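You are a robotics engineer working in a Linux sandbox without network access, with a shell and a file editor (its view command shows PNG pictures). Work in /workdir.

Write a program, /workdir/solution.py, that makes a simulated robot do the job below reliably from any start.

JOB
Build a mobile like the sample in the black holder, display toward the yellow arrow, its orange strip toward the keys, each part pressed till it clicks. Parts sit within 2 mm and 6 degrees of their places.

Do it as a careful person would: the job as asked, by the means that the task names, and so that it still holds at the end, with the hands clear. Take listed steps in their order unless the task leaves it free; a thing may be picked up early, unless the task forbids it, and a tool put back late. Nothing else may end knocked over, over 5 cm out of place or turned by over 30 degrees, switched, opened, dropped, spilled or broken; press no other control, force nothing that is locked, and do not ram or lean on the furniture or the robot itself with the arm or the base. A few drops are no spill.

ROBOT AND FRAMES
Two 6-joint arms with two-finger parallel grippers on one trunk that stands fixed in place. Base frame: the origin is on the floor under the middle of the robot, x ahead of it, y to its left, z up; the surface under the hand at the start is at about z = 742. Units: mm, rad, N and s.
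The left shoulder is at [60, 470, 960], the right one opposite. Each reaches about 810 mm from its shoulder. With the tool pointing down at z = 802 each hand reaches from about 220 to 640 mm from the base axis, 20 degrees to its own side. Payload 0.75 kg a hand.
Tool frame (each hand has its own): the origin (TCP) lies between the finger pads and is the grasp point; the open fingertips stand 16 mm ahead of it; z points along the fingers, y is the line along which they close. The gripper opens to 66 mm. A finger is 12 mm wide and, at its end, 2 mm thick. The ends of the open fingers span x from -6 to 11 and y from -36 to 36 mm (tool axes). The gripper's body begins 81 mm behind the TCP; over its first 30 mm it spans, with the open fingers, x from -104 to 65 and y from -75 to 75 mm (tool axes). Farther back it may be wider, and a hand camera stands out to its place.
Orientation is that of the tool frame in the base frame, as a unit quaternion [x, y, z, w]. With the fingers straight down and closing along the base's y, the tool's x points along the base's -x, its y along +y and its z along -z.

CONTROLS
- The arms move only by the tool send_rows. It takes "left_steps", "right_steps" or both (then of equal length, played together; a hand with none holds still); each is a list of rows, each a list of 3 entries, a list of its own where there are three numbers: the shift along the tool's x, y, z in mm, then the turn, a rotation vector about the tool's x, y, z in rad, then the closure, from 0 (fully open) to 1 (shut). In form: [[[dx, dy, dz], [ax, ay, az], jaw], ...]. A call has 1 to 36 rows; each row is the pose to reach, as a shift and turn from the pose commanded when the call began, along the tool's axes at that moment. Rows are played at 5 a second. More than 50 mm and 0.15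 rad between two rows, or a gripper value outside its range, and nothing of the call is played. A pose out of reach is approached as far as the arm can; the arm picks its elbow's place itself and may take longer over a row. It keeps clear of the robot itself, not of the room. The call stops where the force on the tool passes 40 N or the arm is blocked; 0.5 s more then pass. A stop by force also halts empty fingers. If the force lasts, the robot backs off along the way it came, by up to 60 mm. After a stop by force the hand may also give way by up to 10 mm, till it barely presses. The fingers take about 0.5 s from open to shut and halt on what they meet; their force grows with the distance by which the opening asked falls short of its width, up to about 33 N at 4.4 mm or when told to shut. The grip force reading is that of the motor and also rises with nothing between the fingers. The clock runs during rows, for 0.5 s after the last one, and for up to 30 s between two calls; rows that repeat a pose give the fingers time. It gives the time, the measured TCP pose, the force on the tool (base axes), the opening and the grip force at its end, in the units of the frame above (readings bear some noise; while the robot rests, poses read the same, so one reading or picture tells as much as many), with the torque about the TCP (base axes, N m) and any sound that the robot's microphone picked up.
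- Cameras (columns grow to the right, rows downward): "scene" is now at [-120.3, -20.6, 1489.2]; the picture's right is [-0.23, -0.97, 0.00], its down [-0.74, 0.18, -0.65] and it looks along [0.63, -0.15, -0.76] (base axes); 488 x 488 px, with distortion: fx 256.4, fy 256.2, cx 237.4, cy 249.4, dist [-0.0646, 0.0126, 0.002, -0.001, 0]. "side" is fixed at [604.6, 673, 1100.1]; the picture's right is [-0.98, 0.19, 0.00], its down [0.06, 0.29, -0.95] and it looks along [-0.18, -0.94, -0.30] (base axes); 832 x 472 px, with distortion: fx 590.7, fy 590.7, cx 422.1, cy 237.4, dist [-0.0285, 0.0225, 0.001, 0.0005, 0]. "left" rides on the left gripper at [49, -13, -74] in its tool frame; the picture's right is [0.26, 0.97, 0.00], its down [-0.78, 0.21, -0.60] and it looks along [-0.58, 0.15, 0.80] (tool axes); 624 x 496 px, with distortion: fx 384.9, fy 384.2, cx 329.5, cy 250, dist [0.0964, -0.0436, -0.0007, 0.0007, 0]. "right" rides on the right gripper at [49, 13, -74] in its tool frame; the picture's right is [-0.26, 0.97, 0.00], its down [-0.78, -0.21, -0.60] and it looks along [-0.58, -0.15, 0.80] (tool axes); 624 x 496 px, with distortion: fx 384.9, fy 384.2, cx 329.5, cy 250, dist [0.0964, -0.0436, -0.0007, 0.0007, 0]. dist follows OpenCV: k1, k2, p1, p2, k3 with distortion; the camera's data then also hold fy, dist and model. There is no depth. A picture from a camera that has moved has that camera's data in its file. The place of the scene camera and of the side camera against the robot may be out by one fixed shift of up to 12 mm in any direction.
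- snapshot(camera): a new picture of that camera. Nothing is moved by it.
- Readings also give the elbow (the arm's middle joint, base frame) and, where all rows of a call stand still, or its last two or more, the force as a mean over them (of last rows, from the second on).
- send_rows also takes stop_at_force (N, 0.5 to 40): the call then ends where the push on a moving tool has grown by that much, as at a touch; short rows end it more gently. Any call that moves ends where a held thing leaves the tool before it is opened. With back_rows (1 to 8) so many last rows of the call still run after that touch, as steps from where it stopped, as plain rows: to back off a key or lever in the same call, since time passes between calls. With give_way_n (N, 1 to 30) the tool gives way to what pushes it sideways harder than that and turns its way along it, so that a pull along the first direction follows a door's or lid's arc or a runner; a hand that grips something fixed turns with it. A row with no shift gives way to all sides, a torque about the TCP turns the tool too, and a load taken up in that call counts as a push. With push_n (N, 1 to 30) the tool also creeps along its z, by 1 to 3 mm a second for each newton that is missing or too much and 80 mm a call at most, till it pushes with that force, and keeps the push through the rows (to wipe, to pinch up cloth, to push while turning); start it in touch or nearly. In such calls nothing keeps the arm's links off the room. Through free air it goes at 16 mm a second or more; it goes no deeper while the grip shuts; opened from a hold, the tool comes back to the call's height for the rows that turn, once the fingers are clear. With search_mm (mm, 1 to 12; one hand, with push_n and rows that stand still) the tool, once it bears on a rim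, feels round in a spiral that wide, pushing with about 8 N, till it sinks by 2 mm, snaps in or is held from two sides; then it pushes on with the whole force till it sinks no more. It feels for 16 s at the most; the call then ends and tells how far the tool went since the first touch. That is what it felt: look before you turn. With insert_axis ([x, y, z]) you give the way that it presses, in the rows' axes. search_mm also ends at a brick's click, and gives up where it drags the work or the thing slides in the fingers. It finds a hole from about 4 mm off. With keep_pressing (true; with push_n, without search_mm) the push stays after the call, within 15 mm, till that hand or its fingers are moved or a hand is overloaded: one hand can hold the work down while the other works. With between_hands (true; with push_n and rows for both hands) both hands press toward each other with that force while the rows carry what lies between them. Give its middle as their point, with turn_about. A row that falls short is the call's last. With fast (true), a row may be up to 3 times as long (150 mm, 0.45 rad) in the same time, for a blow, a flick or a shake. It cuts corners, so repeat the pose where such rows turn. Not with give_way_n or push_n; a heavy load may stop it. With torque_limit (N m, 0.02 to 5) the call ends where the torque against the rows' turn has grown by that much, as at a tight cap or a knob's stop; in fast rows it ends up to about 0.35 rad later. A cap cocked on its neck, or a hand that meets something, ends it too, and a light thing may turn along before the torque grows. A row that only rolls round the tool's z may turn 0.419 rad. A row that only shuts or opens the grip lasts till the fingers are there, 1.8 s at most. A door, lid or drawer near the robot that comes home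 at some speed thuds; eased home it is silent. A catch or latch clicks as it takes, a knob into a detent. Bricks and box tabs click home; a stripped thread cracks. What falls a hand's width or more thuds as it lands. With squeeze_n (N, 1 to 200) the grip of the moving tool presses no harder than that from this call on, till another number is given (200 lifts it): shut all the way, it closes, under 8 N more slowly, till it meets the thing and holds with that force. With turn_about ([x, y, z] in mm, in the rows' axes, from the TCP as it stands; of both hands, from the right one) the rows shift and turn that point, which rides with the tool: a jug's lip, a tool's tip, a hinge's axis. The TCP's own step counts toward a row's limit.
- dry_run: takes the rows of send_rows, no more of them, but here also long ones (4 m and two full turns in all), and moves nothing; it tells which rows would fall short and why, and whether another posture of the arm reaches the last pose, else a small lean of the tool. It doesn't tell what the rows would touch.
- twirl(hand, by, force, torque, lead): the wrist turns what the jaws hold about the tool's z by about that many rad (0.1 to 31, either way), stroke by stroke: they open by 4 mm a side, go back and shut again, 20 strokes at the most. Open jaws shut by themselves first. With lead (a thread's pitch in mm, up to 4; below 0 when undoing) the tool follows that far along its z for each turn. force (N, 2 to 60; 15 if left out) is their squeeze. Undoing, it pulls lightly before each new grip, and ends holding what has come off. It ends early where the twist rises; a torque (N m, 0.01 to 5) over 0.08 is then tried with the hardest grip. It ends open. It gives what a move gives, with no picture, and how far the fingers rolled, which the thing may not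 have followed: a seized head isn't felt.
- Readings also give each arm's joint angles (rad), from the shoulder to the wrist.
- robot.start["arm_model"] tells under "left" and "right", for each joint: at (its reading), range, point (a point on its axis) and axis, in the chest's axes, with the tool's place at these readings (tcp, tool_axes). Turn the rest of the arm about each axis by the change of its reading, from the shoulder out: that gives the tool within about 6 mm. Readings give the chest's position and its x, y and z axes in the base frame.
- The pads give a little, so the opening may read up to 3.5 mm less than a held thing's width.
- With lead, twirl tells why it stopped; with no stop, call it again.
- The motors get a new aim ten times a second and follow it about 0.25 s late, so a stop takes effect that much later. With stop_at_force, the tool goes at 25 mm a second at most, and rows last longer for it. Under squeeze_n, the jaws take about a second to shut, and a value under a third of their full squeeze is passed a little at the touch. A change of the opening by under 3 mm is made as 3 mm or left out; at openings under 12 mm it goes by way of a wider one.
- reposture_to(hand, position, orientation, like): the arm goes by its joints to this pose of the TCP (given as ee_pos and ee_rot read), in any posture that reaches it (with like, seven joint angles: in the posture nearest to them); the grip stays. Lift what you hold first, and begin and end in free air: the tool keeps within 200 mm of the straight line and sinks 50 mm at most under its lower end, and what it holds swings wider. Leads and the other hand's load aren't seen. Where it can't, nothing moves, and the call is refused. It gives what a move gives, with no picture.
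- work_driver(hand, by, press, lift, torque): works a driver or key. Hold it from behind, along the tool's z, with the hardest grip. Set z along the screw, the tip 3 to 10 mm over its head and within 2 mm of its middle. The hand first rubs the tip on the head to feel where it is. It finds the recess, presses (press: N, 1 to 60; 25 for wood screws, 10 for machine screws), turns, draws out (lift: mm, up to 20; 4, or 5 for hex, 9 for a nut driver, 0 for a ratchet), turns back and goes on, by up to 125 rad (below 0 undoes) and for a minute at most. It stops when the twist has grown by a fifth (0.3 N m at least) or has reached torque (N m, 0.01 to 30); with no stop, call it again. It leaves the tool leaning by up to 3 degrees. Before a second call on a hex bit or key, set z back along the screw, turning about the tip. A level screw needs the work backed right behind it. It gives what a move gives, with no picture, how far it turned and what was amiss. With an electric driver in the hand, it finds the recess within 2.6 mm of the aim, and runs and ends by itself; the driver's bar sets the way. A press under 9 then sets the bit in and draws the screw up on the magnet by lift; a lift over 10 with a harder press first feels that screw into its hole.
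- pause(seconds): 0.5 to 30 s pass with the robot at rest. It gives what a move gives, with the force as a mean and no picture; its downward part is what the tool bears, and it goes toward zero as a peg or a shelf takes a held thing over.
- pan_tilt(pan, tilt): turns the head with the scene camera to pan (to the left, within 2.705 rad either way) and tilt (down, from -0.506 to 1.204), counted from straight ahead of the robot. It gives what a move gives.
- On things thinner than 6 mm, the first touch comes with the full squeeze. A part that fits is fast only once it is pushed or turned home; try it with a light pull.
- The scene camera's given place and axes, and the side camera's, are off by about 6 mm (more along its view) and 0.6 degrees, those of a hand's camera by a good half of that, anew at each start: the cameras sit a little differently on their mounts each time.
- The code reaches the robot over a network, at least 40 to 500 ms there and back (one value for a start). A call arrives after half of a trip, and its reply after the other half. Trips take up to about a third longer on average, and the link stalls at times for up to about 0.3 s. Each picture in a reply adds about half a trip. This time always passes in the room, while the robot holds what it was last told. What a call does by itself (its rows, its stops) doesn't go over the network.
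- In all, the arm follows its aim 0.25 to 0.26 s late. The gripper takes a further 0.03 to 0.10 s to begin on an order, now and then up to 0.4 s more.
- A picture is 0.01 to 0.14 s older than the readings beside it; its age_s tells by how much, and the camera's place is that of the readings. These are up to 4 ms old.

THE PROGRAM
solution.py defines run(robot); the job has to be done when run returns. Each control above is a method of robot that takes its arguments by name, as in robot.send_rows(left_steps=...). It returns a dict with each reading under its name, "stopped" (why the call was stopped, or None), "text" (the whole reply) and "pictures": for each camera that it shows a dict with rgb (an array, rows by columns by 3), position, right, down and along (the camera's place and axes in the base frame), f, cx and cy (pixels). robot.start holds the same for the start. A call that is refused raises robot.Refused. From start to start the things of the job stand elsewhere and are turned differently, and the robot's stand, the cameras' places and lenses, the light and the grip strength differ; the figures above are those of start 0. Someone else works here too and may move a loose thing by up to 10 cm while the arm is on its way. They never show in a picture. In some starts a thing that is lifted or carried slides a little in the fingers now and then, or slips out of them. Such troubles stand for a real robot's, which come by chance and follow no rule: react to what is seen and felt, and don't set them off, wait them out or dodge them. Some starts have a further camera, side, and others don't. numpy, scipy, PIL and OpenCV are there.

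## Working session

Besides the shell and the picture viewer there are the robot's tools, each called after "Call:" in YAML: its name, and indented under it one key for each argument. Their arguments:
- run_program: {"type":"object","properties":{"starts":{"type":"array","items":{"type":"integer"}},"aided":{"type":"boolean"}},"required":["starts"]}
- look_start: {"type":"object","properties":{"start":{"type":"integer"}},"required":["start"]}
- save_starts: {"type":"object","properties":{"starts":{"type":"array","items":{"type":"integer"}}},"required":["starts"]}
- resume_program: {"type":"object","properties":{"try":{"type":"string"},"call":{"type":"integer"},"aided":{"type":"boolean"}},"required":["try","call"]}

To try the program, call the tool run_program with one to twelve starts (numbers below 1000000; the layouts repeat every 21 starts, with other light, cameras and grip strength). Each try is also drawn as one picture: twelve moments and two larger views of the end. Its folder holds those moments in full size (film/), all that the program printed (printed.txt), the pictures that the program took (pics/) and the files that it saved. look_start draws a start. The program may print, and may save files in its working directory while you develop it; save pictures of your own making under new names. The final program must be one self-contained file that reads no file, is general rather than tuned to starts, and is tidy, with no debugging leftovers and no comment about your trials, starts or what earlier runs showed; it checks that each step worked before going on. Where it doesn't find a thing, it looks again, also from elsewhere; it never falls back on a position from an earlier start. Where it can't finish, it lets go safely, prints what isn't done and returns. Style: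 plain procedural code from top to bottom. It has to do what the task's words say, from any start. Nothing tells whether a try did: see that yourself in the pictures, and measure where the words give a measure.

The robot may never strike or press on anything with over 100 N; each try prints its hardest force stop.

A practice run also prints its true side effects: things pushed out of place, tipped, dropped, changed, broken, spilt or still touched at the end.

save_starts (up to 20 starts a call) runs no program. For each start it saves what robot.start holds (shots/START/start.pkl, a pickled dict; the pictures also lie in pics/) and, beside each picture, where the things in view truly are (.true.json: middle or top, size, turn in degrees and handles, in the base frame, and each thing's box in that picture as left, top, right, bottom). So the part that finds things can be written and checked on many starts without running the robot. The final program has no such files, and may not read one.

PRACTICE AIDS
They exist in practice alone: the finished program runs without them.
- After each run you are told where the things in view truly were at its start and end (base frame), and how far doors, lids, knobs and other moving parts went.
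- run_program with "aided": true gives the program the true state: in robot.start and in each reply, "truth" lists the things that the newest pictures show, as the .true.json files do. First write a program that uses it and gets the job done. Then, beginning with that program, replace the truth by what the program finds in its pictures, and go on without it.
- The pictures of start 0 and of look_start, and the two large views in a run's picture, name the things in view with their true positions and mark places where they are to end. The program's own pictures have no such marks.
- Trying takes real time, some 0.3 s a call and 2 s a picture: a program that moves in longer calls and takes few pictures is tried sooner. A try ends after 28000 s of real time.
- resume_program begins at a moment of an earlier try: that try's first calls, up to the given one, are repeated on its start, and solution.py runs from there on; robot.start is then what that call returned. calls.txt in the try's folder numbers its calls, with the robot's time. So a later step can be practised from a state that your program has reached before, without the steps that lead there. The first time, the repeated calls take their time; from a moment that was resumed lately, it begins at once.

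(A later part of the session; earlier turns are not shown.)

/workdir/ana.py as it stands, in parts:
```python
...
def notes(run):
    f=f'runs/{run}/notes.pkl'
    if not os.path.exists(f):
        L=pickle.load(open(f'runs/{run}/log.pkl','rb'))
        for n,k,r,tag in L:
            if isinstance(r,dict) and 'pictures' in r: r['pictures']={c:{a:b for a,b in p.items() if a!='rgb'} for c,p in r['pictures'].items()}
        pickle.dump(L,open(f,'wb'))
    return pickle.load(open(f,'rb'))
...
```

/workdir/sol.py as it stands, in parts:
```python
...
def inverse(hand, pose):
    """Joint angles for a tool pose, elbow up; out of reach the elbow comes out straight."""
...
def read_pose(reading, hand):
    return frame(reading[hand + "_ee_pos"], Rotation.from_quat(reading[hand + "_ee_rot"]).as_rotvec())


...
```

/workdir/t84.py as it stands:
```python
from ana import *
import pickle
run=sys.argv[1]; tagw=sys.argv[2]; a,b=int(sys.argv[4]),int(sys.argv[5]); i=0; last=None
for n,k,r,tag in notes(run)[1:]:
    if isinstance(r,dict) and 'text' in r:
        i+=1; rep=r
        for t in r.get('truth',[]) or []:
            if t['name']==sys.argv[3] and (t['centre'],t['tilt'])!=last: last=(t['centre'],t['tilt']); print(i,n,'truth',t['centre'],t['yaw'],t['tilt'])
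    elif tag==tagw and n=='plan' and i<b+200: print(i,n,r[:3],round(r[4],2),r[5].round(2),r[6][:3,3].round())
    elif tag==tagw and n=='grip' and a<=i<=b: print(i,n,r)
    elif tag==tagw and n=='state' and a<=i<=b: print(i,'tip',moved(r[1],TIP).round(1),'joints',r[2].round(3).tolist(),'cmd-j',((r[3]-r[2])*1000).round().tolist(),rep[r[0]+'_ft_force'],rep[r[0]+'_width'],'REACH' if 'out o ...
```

```bash
cd /workdir; OPENBLAS_NUM_THREADS=1 python t84.py 031_start417 '#' 'hash keycap' 501 545 | cut -c1-190 | head -48
```

```text
1 reposture_to truth [710.0, -198.0, 745.0] -106.0 0
489 plan ('#', 'right', False) 1.36 [ 1.7 -8.4 16.9 -1.6 -1.9 -0.6] [ 713. -200.  742.]
501 tip [ 716.8 -201.3  747.4] joints [0.519, -0.15, 0.478, -0.627, 0.724, -2.198] cmd-j [-2.0, -28.0, -6.0, -4.0, -5.0, -2.0] [-6.2, -2.7, 0.8] 29.9 
502 tip [ 718.2 -201.2  748.8] joints [0.518, -0.153, 0.483, -0.636, 0.714, -2.197] cmd-j [-1.0, -26.0, -11.0, 2.0, -3.0, -7.0] [0.9, 0.1, 0.1] 29.9 
503 send_rows truth [731.0, -154.0, 745.0] -114.0 0
503 tip [ 720.1 -199.8  753.3] joints [0.516, -0.159, 0.484, -0.63, 0.706, -2.204] cmd-j [1.0, -20.0, -12.0, -5.0, 5.0, -1.0] [1.9, 0.4, -0.4] 0.0 
503 grip ('#', array([-0.3,  0.9,  0.3,  0. ]), array([-2.2, -0.5, -4.2, -0. ]), 0.0, np.float64(29.67679008956936))
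504 tip [ 717.7 -199.7  761.1] joints [0.516, -0.185, 0.504, -0.612, 0.716, -2.223] cmd-j [-0.0, -42.0, -7.0, -4.0, 6.0, -0.0] [8.6, 5.4, -4.5] 0.0 
505 tip [ 715.8 -201.2  777.5] joints [0.516, -0.221, 0.516, -0.592, 0.749, -2.249] cmd-j [-0.0, -47.0, -8.0, -6.0, -2.0, 1.0] [3.3, 1.7, -3.3] 66.1 
507 tip [472.8 -16.4 917.5] joints [0.89, -0.611, 0.653, -0.154, 1.261, -2.761] cmd-j [2.0, -32.0, -17.0, -1.0, 0.0, 0.0] [-1.4, -1.2, -2.0] 66.1 
508 plan ('#', 'right', False) 1.74 [ 1.7 -8.4 16.9 -1.6 -1.9 -0.6] [ 713. -200.  742.]
509 tip [ 718.4 -196.9  792.5] joints [0.523, -0.233, 0.495, -0.595, 0.768, -2.249] cmd-j [-4.0, -21.0, 3.0, -9.0, -15.0, 11.0] [-7.4, -4.6, 1.9] 66.1 
511 tip [ 686.5 -201.1  800.4] joints [0.505, -0.34, 0.608, -0.383, 0.849, -2.471] cmd-j [-4.0, -42.0, -0.0, 2.0, -4.0, -9.0] [8.5, 4.6, -1.5] 66.1 
513 tip [471.  -16.  917.1] joints [0.894, -0.613, 0.658, -0.159, 1.261, -2.756] cmd-j [-2.0, -30.0, -22.0, 4.0, 0.0, -5.0] [-0.9, -1.5, -1.8] 66.1 
514 plan ('#', 'right', False) 3.76 [ 4.9 -3.  20.7 -2.6  0.7  1.1] [ 735. -157.  742.]
515 tip [553.  -31.8 864.9] joints [0.733, -0.496, 0.653, 0.02, 0.981, -2.014] cmd-j [-5.0, -13.0, -14.0, 4.0, -9.0, 7.0] [-6.9, -5.8, -1.6] 66.1 
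516 tip [656.3 -89.6 816.2] joints [0.542, -0.361, 0.647, 0.235, 0.635, -1.154] cmd-j [-4.0, -10.0, -12.0, -1.0, 1.0, 14.0] [-0.7, -0.8, 2.4] 66.1 
517 tip [ 722.1 -163.   783.2] joints [0.408, -0.268, 0.654, 0.39, 0.391, -0.535] cmd-j [-2.0, -14.0, -19.0, -9.0, 6.0, 9.0] [3.6, 1.4, 0.5] 66.1 
519 tip [ 735.9 -157.4  768.7] joints [0.407, -0.15, 0.461, 0.325, 0.464, -0.463] cmd-j [7.0, 36.0, -102.0, -32.0, 35.0, 37.0] [-9.8, -3.6, 2.2] 32.0 REACH
521 tip [ 738.3 -155.1  770.3] joints [0.408, -0.149, 0.467, 0.36, 0.432, -0.482] cmd-j [-1.0, -7.0, -16.0, 7.0, 2.0, -9.0] [-0.7, -0.5, 1.0] 32.0 
522 tip [ 737.2 -154.7  766.1] joints [0.408, -0.145, 0.476, 0.384, 0.421, -0.518] cmd-j [-0.0, -4.0, -25.0, -0.0, 6.0, -2.0] [3.3, 1.1, 0.6] 32.0 
523 tip [ 737.6 -154.8  765.7] joints [0.408, -0.146, 0.483, 0.395, 0.408, -0.527] cmd-j [-0.0, 5.0, -33.0, 4.0, 4.0, -10.0] [-1.2, -0.1, 1.3] 32.0 
524 tip [ 737.6 -155.1  765.3] joints [0.407, -0.146, 0.484, 0.397, 0.407, -0.529] cmd-j [0.0, 12.0, -33.0, 20.0, -7.0, -29.0] [-0.6, 0.2, 2.2] 32.0 REACH
526 tip [ 738.9 -153.8  766.5] joints [0.407, -0.144, 0.486, 0.423, 0.393, -0.552] cmd-j [0.0, -7.0, -11.0, 4.0, -6.0, -3.0] [2.8, 1.0, 1.2] 32.0 
527 tip [ 737.8 -154.8  762. ] joints [0.408, -0.143, 0.498, 0.43, 0.381, -0.561] cmd-j [-0.0, -3.0, -24.0, -4.0, 6.0, 2.0] [2.4, 1.1, 0.8] 32.0 
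528 tip [ 737.4 -154.7  760.7] joints [0.408, -0.143, 0.505, 0.444, 0.372, -0.585] cmd-j [-0.0, 4.0, -31.0, 0.0, 4.0, 1.0] [1.2, 1.4, 1.7] 32.0 
529 tip [ 737.3 -154.7  760.4] joints [0.408, -0.143, 0.506, 0.445, 0.371, -0.586] cmd-j [-0.0, 12.0, -32.0, 19.0, -9.0, -17.0] [1.4, 0.9, 1.6] 32.0 REACH
531 tip [ 738.6 -154.3  761.2] joints [0.408, -0.143, 0.51, 0.468, 0.355, -0.599] cmd-j [0.0, -7.0, -14.0, 7.0, -3.0, -6.0] [1.1, 1.2, 0.9] 32.0 
532 tip [ 737.4 -155.1  758.3] joints [0.408, -0.146, 0.528, 0.486, 0.34, -0.617] cmd-j [-0.0, 2.0, -31.0, -2.0, 9.0, -5.0] [2.1, 1.4, 1.5] 32.0 
533 tip [ 737.2 -155.   758. ] joints [0.408, -0.145, 0.525, 0.48, 0.343, -0.61] cmd-j [-0.0, 9.0, -28.0, 37.0, -10.0, -56.0] [2.0, 2.0, 1.2] 32.0 REACH
535 tip [ 738.2 -154.3  758.6] joints [0.407, -0.144, 0.531, 0.52, 0.328, -0.653] cmd-j [0.0, -7.0, -15.0, -0.0, -2.0, 0.0] [1.8, 0.9, 1.0] 32.0 
536 tip [ 737.6 -154.9  756.7] joints [0.408, -0.144, 0.536, 0.52, 0.323, -0.663] cmd-j [0.0, -25.0, -20.0, -0.0, 3.0, 11.0] [4.8, 1.6, -2.3] 36.0 
537 tip [ 735.1 -155.6  765. ] joints [0.408, -0.175, 0.566, 0.507, 0.332, -0.648] cmd-j [-0.0, -40.0, -11.0, -12.0, 5.0, 15.0] [8.9, 1.6, -4.5] 36.0 
538 tip [ 734.9 -155.7  784.8] joints [0.408, -0.218, 0.579, 0.454, 0.364, -0.596] cmd-j [-0.0, -43.0, -4.0, 3.0, -4.0, 2.0] [10.0, 2.8, -4.9] 66.1 
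539 tip [589.2 -33.9 845.4] joints [0.683, -0.41, 0.582, 0.084, 0.88, -1.588] cmd-j [5.0, -38.0, -14.0, 0.0, 4.0, -8.0] [4.8, 4.0, -2.8] 66.1 
540 tip [470.3 -15.6 918.2] joints [0.922, -0.577, 0.59, -0.232, 1.326, -2.455] cmd-j [4.0, -29.0, -23.0, -4.0, 11.0, -6.0] [5.7, 8.6, 0.5] 66.1 
541 plan ('#', 'right', False) 3.77 [ 4.9 -3.  20.7 -2.6  0.7  1.1] [ 735. -157.  742.]
542 tip [600.8 -53.4 829.1] joints [0.647, -0.4, 0.616, 0.1, 0.845, -1.438] cmd-j [-4.0, -21.0, 2.0, 3.0, -13.0, 9.0] [-7.6, -4.9, 1.3] 66.1 
543 tip [ 721.1 -166.6  777.4] joints [0.402, -0.261, 0.652, 0.393, 0.404, -0.546] cmd-j [2.0, -20.0, -19.0, -1.0, -3.0, 5.0] [-5.8, -1.8, 1.6] 66.1 
545 tip [ 736.  -158.7  766.8] joints [0.406, -0.146, 0.458, 0.323, 0.466, -0.469] cmd-j [8.0, 32.0, -99.0, -30.0, 33.0, 43.0] [-10.6, -4.0, 2.3] 32.0 REACH
568 plan ('#', 'right', False) 3.64 [ 4.9 -3.  20.7 -2.6  0.7  1.1] [ 735. -157.  742.]
579 plan ('#', 'right', False) 5.39 [ 4.9 -3.  20.7 -2.6  0.7  1.1] [ 735. -157.  742.]
605 plan ('#', 'right', False) 4.59 [ 5.1 -2.8 20.7 -2.6  0.7  1.2] [ 735. -157.  742.]
631 plan ('#', 'right', False) 3.98 [ 5.1 -2.8 20.7 -2.6  0.7  1.2] [ 735. -156.  742.]
657 plan ('#', 'right', False) 5.7 [ 4.9 -3.  20.7 -2.6  0.7  1.1] [ 735. -156.  742.]
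684 plan ('#', 'right', False) 3.51 [ 4.9 -3.  20.7 -2.6  0.7  1.1] [ 735. -156.  742.]
711 plan ('#', 'right', False) 3.94 [ 4.9 -3.  20.7 -2.6  0.7  1.1] [ 735. -156.  742.]
```

```bash
cd /workdir; cat > t85.py <<'E'
from ana import *
import glob
st=notes('031_start417')[0][2]
for h in ('left','right'):
    m=st['arm_model'][h]; print(h,st[h+'_joint angles'],inverse(h,read_pose(st,h)).round(3).tolist())
    js=m['joints'] if 'joints' in m else m
    print([ (j['at'],j['range']) for j in js] if isinstance(js,list) else m)
i=0
for n,k,r,tag in notes('031_start417')[1:]:
    if isinstance(r,dict) and 'text' in r:
        i+=1
        if i in(519,524): print(r['right_joint angles'],[l for l in r['text'].split('\n') if 'reach' in l])
mx=[]; reach=[]
for run in sorted(glob.glob('runs/03[01]_*')+glob.glob('runs/02[78]_*')):
    run=run[5:]; i=0; m=(-9,0)
    for n,k,r,tag in notes(run)[1:]:
        if isinstance(r,dict) and 'text' in r: i+=1; rep=r
        elif n=='state':
            m=max(m,(round(r[2][1],3),round(r[3][1],3),i))
            if 'out of reach' in rep['text'] and run!='031_start417': reach.append((run,i,tag,r[3].round(2).tolist(),r[2].round(2).tolist()))
    mx.append((m[0],m[1],run[9:]))
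print([(float(a),float(b),c) for a,b,c in sorted(mx)[::-1][:14]]); print(len(reach)); [print(x) for x in reach[:12]]
E
OPENBLAS_NUM_THREADS=1 python t85.py | cut -c1-600
```

```text
left [0.96, 0.578, 0.0, 0.819, 0.0, 1.77, 0.956] [-0.961, -0.797, 0.622, 0.0, 1.77, -0.957]
{'at': [0.96063, 0.5777, 0.0, 0.81891, 0.0007, 1.76907, 0.95592], 'range': [[-3.05433, 3.05433], [-1.81514, 1.22173], [0.0, 0.0], [0.03491, 3.10669], [-3.05433, 3.05433], [-1.8326, 2.19911], [-3.05433, 3.05433]], 'point': [[60.0, 470.0, -48.0], [60.0, 470.0, 0.0], [60.0, 470.0, 0.0], [182.4, 294.9, 218.8], [295.3, 133.4, 253.5], [351.7, 52.7, 270.8], [350.2, 54.7, 166.1]], 'axis': [[0.0, 0.0, -1.0], [0.8196, 0.573, 0.0], [0.0, 0.0, 0.0], [0.8196, 0.573, 0.0], [-0.5643, 0.8072, -0.1734], [0.8196, 0.5729, -0.0008], [0.0144, -0.0193, 0.9997]], 'slides': [False, False, False, False, False, False, 
right [0.705, 0.119, 0.0, 1.482, 0.002, 1.56, 0.702] [0.706, -1.257, 1.287, 0.001, 1.558, 0.701]
{'at': [0.70581, 0.11868, 0.0, 1.48126, 0.00122, 1.56032, 0.70215], 'range': [[-3.05433, 3.05433], [-1.81514, 1.22173], [0.0, 0.0], [0.03491, 3.10669], [-3.05433, 3.05433], [-1.8326, 2.19911], [-3.05433, 3.05433]], 'point': [[60.0, -470.0, -48.0], [60.0, -470.0, 0.0], [60.0, -470.0, 0.0], [132.0, -408.6, 290.8], [284.2, -278.9, 285.0], [360.3, -214.1, 282.1], [358.7, -215.3, 177.4]], 'axis': [[0.0, 0.0, 1.0], [-0.6486, 0.7611, 0.0], [0.0, 0.0, 0.0], [-0.6486, 0.7611, 0.0], [0.7608, 0.6484, -0.0291], [-0.6486, 0.7611, 0.0012], [-0.0149, -0.0111, -0.9998]], 'slides': [False, False, False, False,
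[0.407, 1.227, 0.0, 0.651, 0.321, 0.469, -0.461] ['right hand out of reach, approached as far as the arm can: row 4 (row 4: joint 2 at its end (1 is at the shoulder); short by 5.0 mm and 0.0 rad)']
[0.408, 1.23, 0.0, 0.675, 0.391, 0.412, -0.524] ['right hand out of reach, approached as far as the arm can: row 1 (row 1: joint 2 at its end (1 is at the shoulder); short by 5.0 mm and 0.0 rad)']
[(-0.138, -0.165, '103'), (-0.139, -0.147, '403'), (-0.139, -0.157, '109'), (-0.14, -0.134, '417'), (-0.145, -0.17, '123'), (-0.147, -0.157, '310'), (-0.154, -0.174, '409'), (-0.17, -0.188, '407'), (-0.171, -0.199, '108'), (-0.173, -0.197, '402'), (-0.18, -0.209, '309'), (-0.184, -0.196, '120'), (-0.192, -0.217, '116'), (-0.192, -0.221, '100')]
10
('027_start109', 890, '2', [-0.67, -0.13, 0.42, 0.92, 1.08, -1.6], [-0.68, -0.15, 0.47, 0.92, 1.05, -1.61])
('027_start109', 896, '2', [-0.68, -0.13, 0.46, 0.94, 1.04, -1.65], [-0.68, -0.14, 0.5, 0.93, 1.03, -1.64])
('027_start109', 909, '2', [-0.67, -0.13, 0.41, 0.91, 1.07, -1.59], [-0.67, -0.15, 0.47, 0.9, 1.06, -1.59])
('027_start109', 915, '2', [-0.67, -0.13, 0.46, 0.94, 1.04, -1.65], [-0.67, -0.14, 0.5, 0.93, 1.03, -1.65])
('028_start121', 514, '6', [1.03, -0.51, 0.97, -0.11, 0.76, 3.1], [1.03, -0.5, 0.97, -0.13, 0.75, -3.06])
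('028_start121', 590, '*', [1.09, -0.5, 0.93, -0.09, 0.9, -3.13], [1.1, -0.5, 0.93, -0.11, 0.89, -3.05])
('028_start121', 1019, '5', [-0.93, -0.71, 1.34, 0.04, 0.7, -3.12], [-0.93, -0.7, 1.34, 0.06, 0.7, 3.05])
('028_start121', 1172, '8', [-0.95, -0.65, 1.21, 0.01, 0.87, -3.12], [-0.95, -0.65, 1.21, 0.02, 0.87, 3.05])
('031_start403', 972, '2', [-0.67, -0.13, 0.43, 0.92, 1.06, -1.61], [-0.68, -0.15, 0.49, 0.92, 1.04, -1.61])
('031_start403', 978, '2', [-0.68, -0.14, 0.48, 0.95, 1.03, -1.65], [-0.68, -0.14, 0.5, 0.94, 1.02, -1.66])
```

```bash
cd /workdir && wc -l src/*.py && cat src/e_motion.py
```

```text
  124 src/a_base.py
  101 src/b_models.py
  265 src/c_vision.py
   88 src/d_map.py
  326 src/e_motion.py
  397 src/f_survey.py
  460 src/g_assemble.py
 1761 total
# ---------------------------------------------------------------- room to move

JOINT_RANGE = np.array([(-2.5, 2.5), (-1.75, 0.9), (0.25, 2.6), (-1.5, 1.5), (0.3, 2.1), (-2.92, 2.92)])
HOVER = 35.0
GRIPPER_POINTS = np.vstack([lattice((-18, -76, -100), (24, 76, -70), (2, 11, 2)),  # finger rail
                            lattice((-115, -24, -135), (-25, 24, -90), (6, 3, 2)),  # bracket
                            lattice((36, -28, -100), (65, 28, -66), (2, 4, 2)),  # camera
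                            lattice((-40, -40, -215), (40, 40, -140), (3, 3, 3))])  # wrist
FINGER_POINTS = np.array([(x, y, z) for z, low, high, thick in ((16, -2.5, 9.2, 2.5), (12, -3, 10, 4), (8, -4, 11, 6),
                                                                (0, -5, 13, 9), (-20, -12, 20, 16), (-50, -22, 33, 27))
                          for x in (low, (low + high) / 2, high) for y in (0, thick)])


def box(pose, low, high):
    return np.linalg.inv(pose @ frame(np.add(low, high) / 2)), np.subtract(high, low) / 2


def part_boxes(part):
    """The room a part takes, with the body's fixed key and the holder's brackets."""
    pose, (width, length, height) = pose_of(part.place), SIZES[part.kind]
    boxes = [box(pose, (-width / 2, -length / 2, 0), (width / 2, length / 2, height))]
    if part.kind == "body":
        boxes += [box(pose, (-7.5, -5.7, 0), (7.5, 5.7, 14))]
    if part.kind == "holder":
        boxes += [box(pose, (x, y, 0), (x + 22, y + 25, 22)) for x in (-34.5, 12.5) for y in (-72, 47)]
    return boxes


def deck_box():
    return box(np.eye(4), (-400, -700, 775), (187, 700, 840))


def furniture(job, with_walls=True):
    """Boxes for the robot's deck and, once the holder is known, for the sample's stand, the cartons and the walls."""
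    if not job.holder.place:
        return [deck_box()]
    holder = pose_of(job.holder.place)
    slope = holder @ frame((0, 150, 0), X * np.radians(52))
    walls = [box(holder, (SIDE_WALL, -900, 0), (900, 900, 900)), box(holder, (-900, BACK_WALL, 0), (900, 900, 900))]
    return [deck_box(), box(slope, (-48, 0, -90), (48, 178, 3)), box(slope, (-30, 28, 0), (30, 170, 18)),
            box(holder, (430, 115, -5), (SIDE_WALL, BACK_WALL, 170))] + walls * with_walls


def obstacles(job, without=None):
    """Boxes for what lies on the mat."""
    boxes = [one for part in [job.holder, *job.parts.values()] if part.place and part is not without
             for one in part_boxes(part)]
    if job.rest and not (without and without.place is job.rest):
        boxes += [box(pose_of(job.rest), (-40, -15, -REST_HEIGHT), (40, 15, 0))]
    return boxes


def gaps(points, boxes):
    """Each point's distance from the nearest box; below 0 inside one."""
    poses, halves = np.array([one[0] for one in boxes]), np.array([one[1] for one in boxes])
    beyond = abs(points @ poses[:, :3, :3].transpose(0, 2, 1) + poses[:, None, :3, 3]) - halves[:, None]
    return (np.linalg.norm(beyond.clip(0), axis=2) + beyond.max(2).clip(None, 0)).min(0)


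def gap(points, boxes):
    return gaps(np.atleast_2d(points), boxes).min()


def hand_points(tool, width):
    fingers = FINGER_POINTS + Y * width / 2
    return moved(tool, np.vstack([GRIPPER_POINTS, fingers, fingers * (1, -1, 1)]))


def part_points(part, pose, low=0.0, high=1.0):
    """Points all over a part, at two shares of its height."""
    return moved(pose, lattice((-0.5, -0.5, low), (0.5, 0.5, high), (5, 9, 2)) * SIZES[part.kind])


def tool_pose(point, heading, lean, held=TIP):
    """Tool pose that puts its point held at the given point, camera side toward the heading.

    With lean above 0 the fingers point toward the heading, and the camera looks more from above.
    """
    return frame(point, Z * heading) @ frame(turn=Y * -lean) @ frame(turn=X * np.pi) @ frame(-np.asarray(held))


def joints_for(arm, tool):
    """The joint readings at which the tool truly has this pose."""
    return inverse(arm.hand, tool) - arm.errors[:6]


def within_range(joints):
    return ((joints > JOINT_RANGE[:, 0]) & (joints < JOINT_RANGE[:, 1])).all()


def tool_now(arm):
    return true_tool(arm, arm.joints)


def hovering(tool):
    """Where the tool waits above this pose. With its camera side low it draws back too, to keep the spot in view."""
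    back = HOVER * max(0.0, -tool[2, 0])
    return raised(tool, HOVER - back) @ frame(-Z * back)


# ---------------------------------------------------------------- motion

FRICTION = np.array([3.5, 10, 10, 2.5, 1.5, 5.5]) / 1000
COMPLIANCE = np.array([4.0, 4.0, 3.8, 12, 9, 12]) * 1e-6
SLIDING_STRAIN = 0.0135
FINE_JOINTS = [1, 3, 4, 5]
AT_SHOULDER = np.eye(6)[1]


class Trouble(Exception):
    """A step did not work out; the text says which."""


def sag(joints):
    """How far the joints come to rest below their command under the arm's weight."""
    upper, fore = np.cos(joints[1]), np.cos(joints[1] + joints[2])
    return np.array([0, 16 + 23 * upper - 11 * fore, 23 * fore - 12, 0, 0, 0]) / 1000


def strain(arm):
    """How far the command of shoulder and elbow lies below where they have got to, as an angle at the shoulder."""
    return (inverse(arm.hand, arm.command) + sag(arm.joints) - arm.joints)[1:3] @ (1, 0.4)


def listen(job, reply):
    """Count the catches that were heard to take and to let go."""
    sounds = reply["text"].partition("heard:")[2]
    job.clicks, job.pops = job.clicks + sounds.count("snap"), job.pops + sounds.count("pop")
    if "pop" in sounds:
        job.popped_at = min((tool_now(arm) @ frame(TIP) for arm in job.arms.values()), key=lambda tip: tip[2, 3])


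def take_reading(job, reply):
    for arm in job.arms.values():
        arm.joints, arm.width = inverse(arm.hand, read_pose(reply, arm.hand)), reply[arm.hand + "_width"]
        arm.posture = list(reply[arm.hand + "_joint angles"])
    listen(job, reply)


def lose_load(job, arm):
    """Note where the held part was lost. Over its seat, it has most likely fallen into it."""
    part, pose, arm.load = arm.load.part, tool_now(arm) @ arm.load.pose, None
    job.lost_at[part.name], seat = frame(np.r_[pose[:2, 3], job.mat_z], Z * yaw_of(pose)), seat_of(job, part)
    if np.hypot(*step_between(seat, pose)[:2]) < 5:
        part.place, part.presses = new_place(job, raised(seat, PROUD[part.kind]), None), 0
    raise Trouble(f"the {part.name} slipped out of the fingers")


def anchor(job, arm):
    """Give the arm an absolute command, so that later rows count from a known pose; over many calls it drifts."""
    arm.command, arm.calls = forward(arm.hand, arm.joints - sag(arm.joints)), 0
    turn = Rotation.from_matrix(arm.command[:3, :3]).as_quat()
    try:
        take_reading(job, job.robot.reposture_to(hand=arm.hand, position=arm.command[:3, 3].tolist(),
                                                 orientation=turn.tolist(), like=arm.posture))
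    except job.robot.Refused:
        arm.command = forward(arm.hand, arm.joints)


def send_path(job, arm, waypoints, pace=40.0, rest=0):
    """Command the joints through these waypoints, at most pace mm a row, and hold the last for rest rows."""
    poses, joints = [], inverse(arm.hand, arm.command)
    for waypoint in waypoints:
        for count in range(1, 200):
            leg = forward(arm.hand, np.linspace(joints, waypoint, count + 1))
            shifts, turns = np.linalg.norm(step_between(leg[:-1], leg[1:]).reshape(-1, 2, 3), axis=2).max(0)
            if shifts < pace and turns < 0.14:
                break
        poses.extend(leg[1:])
        joints = waypoint
    poses += poses[-1:] * rest
    for chunk in np.array_split(np.array(poses), (len(poses) + 19) // 20):
        rows = [[step[:3].tolist(), step[3:].tolist(), arm.jaw] for step in step_between(arm.command, chunk)]
        try:
            reply = job.robot.send_rows(**{arm.hand + "_steps": rows})
        except job.robot.Refused as refusal:
            raise Trouble(f"a move of the {arm.hand} arm was refused: {refusal}") from None
        take_reading(job, reply)
        arm.command, arm.calls = chunk[-1], arm.calls + 1
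        job.robot.note("state", (arm.hand, tool_now(arm), arm.joints, inverse(arm.hand, arm.command), arm.load and arm.load.pose))  # dev
        if reply["stopped"] or "out of reach" in reply["text"]:
            anchor(job, arm)
        if arm.load and arm.width < EMPTY:
            lose_load(job, arm)
        if reply["stopped"]:
            raise Trouble(f"the {arm.hand} arm was stopped: {reply['stopped']}")


def drive(job, arm, waypoints, **options):
    """Go through these joint readings, allowing for sag and friction; the slack is taken up first."""
    commands = []
    for before, joints in zip([arm.joints, *waypoints], waypoints):
        way = np.clip((joints - before) / 0.002, -1, 1)
        commands += [stop - sag(stop) + way * FRICTION for stop in ([joints] if commands else [before, joints])]
    send_path(job, arm, commands, **options)


def off_walls(job, arm, joints):
    """These joint readings with the wrist drawn in as far as the hand needs to pass the walls."""
    if not job.holder.place:
        return joints
    holder, tool = pose_of(job.holder.place), true_tool(arm, joints)
    farthest = moved(np.linalg.inv(holder), hand_points(tool, OPEN)).max(0)[:2]
    excess = (farthest + 25 - (SIDE_WALL, BACK_WALL)).clip(0)
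    return np.r_[joints_for(arm, frame(-holder[:3, :2] @ excess) @ tool)[:3], joints[3:]]


def lift_needed(job, arm, joints):
    """How far the shoulder has to rise from these joint readings for the hand and its load to pass over everything."""
    tall, low = furniture(job, with_walls=False), obstacles(job) or [deck_box()]
    for lift in np.arange(0, 0.61, 0.015):
        tool = true_tool(arm, joints - lift * AT_SHOULDER)
        points = hand_points(tool, OPEN)
        if arm.load:
            points = np.vstack([points, part_points(arm.load.part, tool @ arm.load.pose)])
        if min(points[:, 2].min() - job.mat_z, gap(points, tall)) > 30 and gap(points, low) > 22:
            break
    return lift


def travel(job, arm, goal, **options):
    """Go to these joint readings, clear of the walls and lifted at the shoulder wherever the hand would be too low."""
    span = abs(goal - arm.joints) / (0.06, 0.06, 0.1, 0.13, 0.13, 0.13)
    path = np.linspace(arm.joints, goal, int(span.max()) + 2)
    for joints in path[1:-1]:
        joints[:] = off_walls(job, arm, joints)
    lifts = np.array([0] + [lift_needed(job, arm, joints) for joints in path[1:-1]] + [0])
    stops = np.arange(len(path))
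    path[:, 1] -= (lifts - 0.05 * abs(stops - stops[:, None])).max(1)
    drive(job, arm, [*path, goal], **options)


def move_to(job, arm, tool, rest=1):
    """Go a short way, slowly and straight, to this true tool pose."""
    drive(job, arm, [joints_for(arm, tool)], pace=12, rest=rest)


def withdraw(job, arm):
    """Rise from the work; empty fingers open once they are clear of it."""
    start = tool_now(arm)
    if not arm.load:
        move_to(job, arm, raised(start, 14), rest=0)
        arm.jaw = 0.0
    move_to(job, arm, raised(start, HOVER), rest=2)


def set_opening(job, arm, width):
    """Move the fingers, with the strain off the shoulder so that the hand stays where it is."""
    arm.jaw = float(np.clip(1 - width / OPEN, 0, 1))
    send_path(job, arm, [inverse(arm.hand, arm.command) - AT_SHOULDER * (strain(arm) - 0.002)], rest=3)


def point_slopes(arm, point):
    """How a point of the tool (3 rows) and the tool's yaw (1 row) change with each joint."""
    tools = true_tool(arm, arm.joints + np.vstack([np.zeros(6), 1e-5 * np.eye(6)])) @ frame(point)
    turns = Rotation.from_matrix(tools[1:, :3, :3] @ tools[0, :3, :3].T).as_rotvec()
    return np.vstack([(tools[1:, :3, 3] - tools[0, :3, 3]).T, turns[:, 2]]) / 1e-5


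def miss_of(arm, tool, point):
    """The shift and yaw that would bring a point of the tool to where this pose has it."""
    now = tool_now(arm)
    return np.r_[moved(tool, point) - moved(now, point), yaw_of(tool @ np.linalg.inv(now))]


def fine_step(arm, point, change):
    """Joint steps for a small shift and yaw. Waist and elbow stick too much for them and are left out."""
    step = np.zeros(6)
    step[FINE_JOINTS] = np.linalg.solve(point_slopes(arm, point)[:, FINE_JOINTS], change)
    return step


def lower(job, arm, tool, point, tolerance):
    """Lower a point of the tool the last millimetres to where this pose has it, or till the hand bears on something.

    The shoulder never turns back, as it would jump. Gives what is still missing.
    """
    touch, low = max(strain(arm), SLIDING_STRAIN) + 0.011, False
    for _ in range(12):
        miss = miss_of(arm, tool, point)
        low = miss[2] > (-1.0 if low else -0.5)
        if strain(arm) > touch or (low and np.hypot(*miss[:2]) < tolerance and abs(miss[3]) < 0.015):
            break
        miss[2] = 0 if low else max(miss[2], -5)
        step = fine_step(arm, point, miss * (0.8, 0.8, 0.7, 1))
        step[1] = min(0, 0.002 - strain(arm)) if low else max(step[1], 0) + max(SLIDING_STRAIN - 0.002 - strain(arm), 0)
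        send_path(job, arm, [inverse(arm.hand, arm.command) + step], rest=1)
    return miss_of(arm, tool, point)


def push(job, arm, point, forces):
    """Bear down with a point of the tool that is in touch, through these forces (N), a row each."""
    torques = -point_slopes(arm, point)[2]
    slack = np.clip(torques / 100, -1, 1) * FRICTION * (1, 0.7, 0.3, 1, 1, 1)
    touching = arm.joints - sag(arm.joints) + slack
    send_path(job, arm, [touching + COMPLIANCE * torques * force for force in forces], rest=1)


def slide(job, arm, tool, point, tolerance):
    """Slide a point of the tool that bears on something to where this pose has it."""
    for _ in range(6):
        miss = miss_of(arm, tool, point) * (1, 1, 0, 1)
        if np.hypot(*miss[:2]) < tolerance and abs(miss[3]) < 0.012:
            break
        send_path(job, arm, [inverse(arm.hand, arm.command) + fine_step(arm, point, miss)], rest=1)


def park(job, arm):
    side = np.sign(SHOULDER[arm.hand][1])
    goal = joints_for(arm, tool_pose((330, 400 * side, 990), np.pi, 0))
    if abs(goal - arm.joints).max() > 0.1:
        travel(job, arm, goal)


def go_to(job, arm, joints):
    """Bring this arm to rest at these joint readings, with the other one out of its way."""
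    for other in job.arms.values():
        if other is not arm:
            park(job, other)
    if not arm.load:
        arm.jaw = 0.0
        if arm.calls > 50:
            anchor(job, arm)
    travel(job, arm, joints, rest=2)
```

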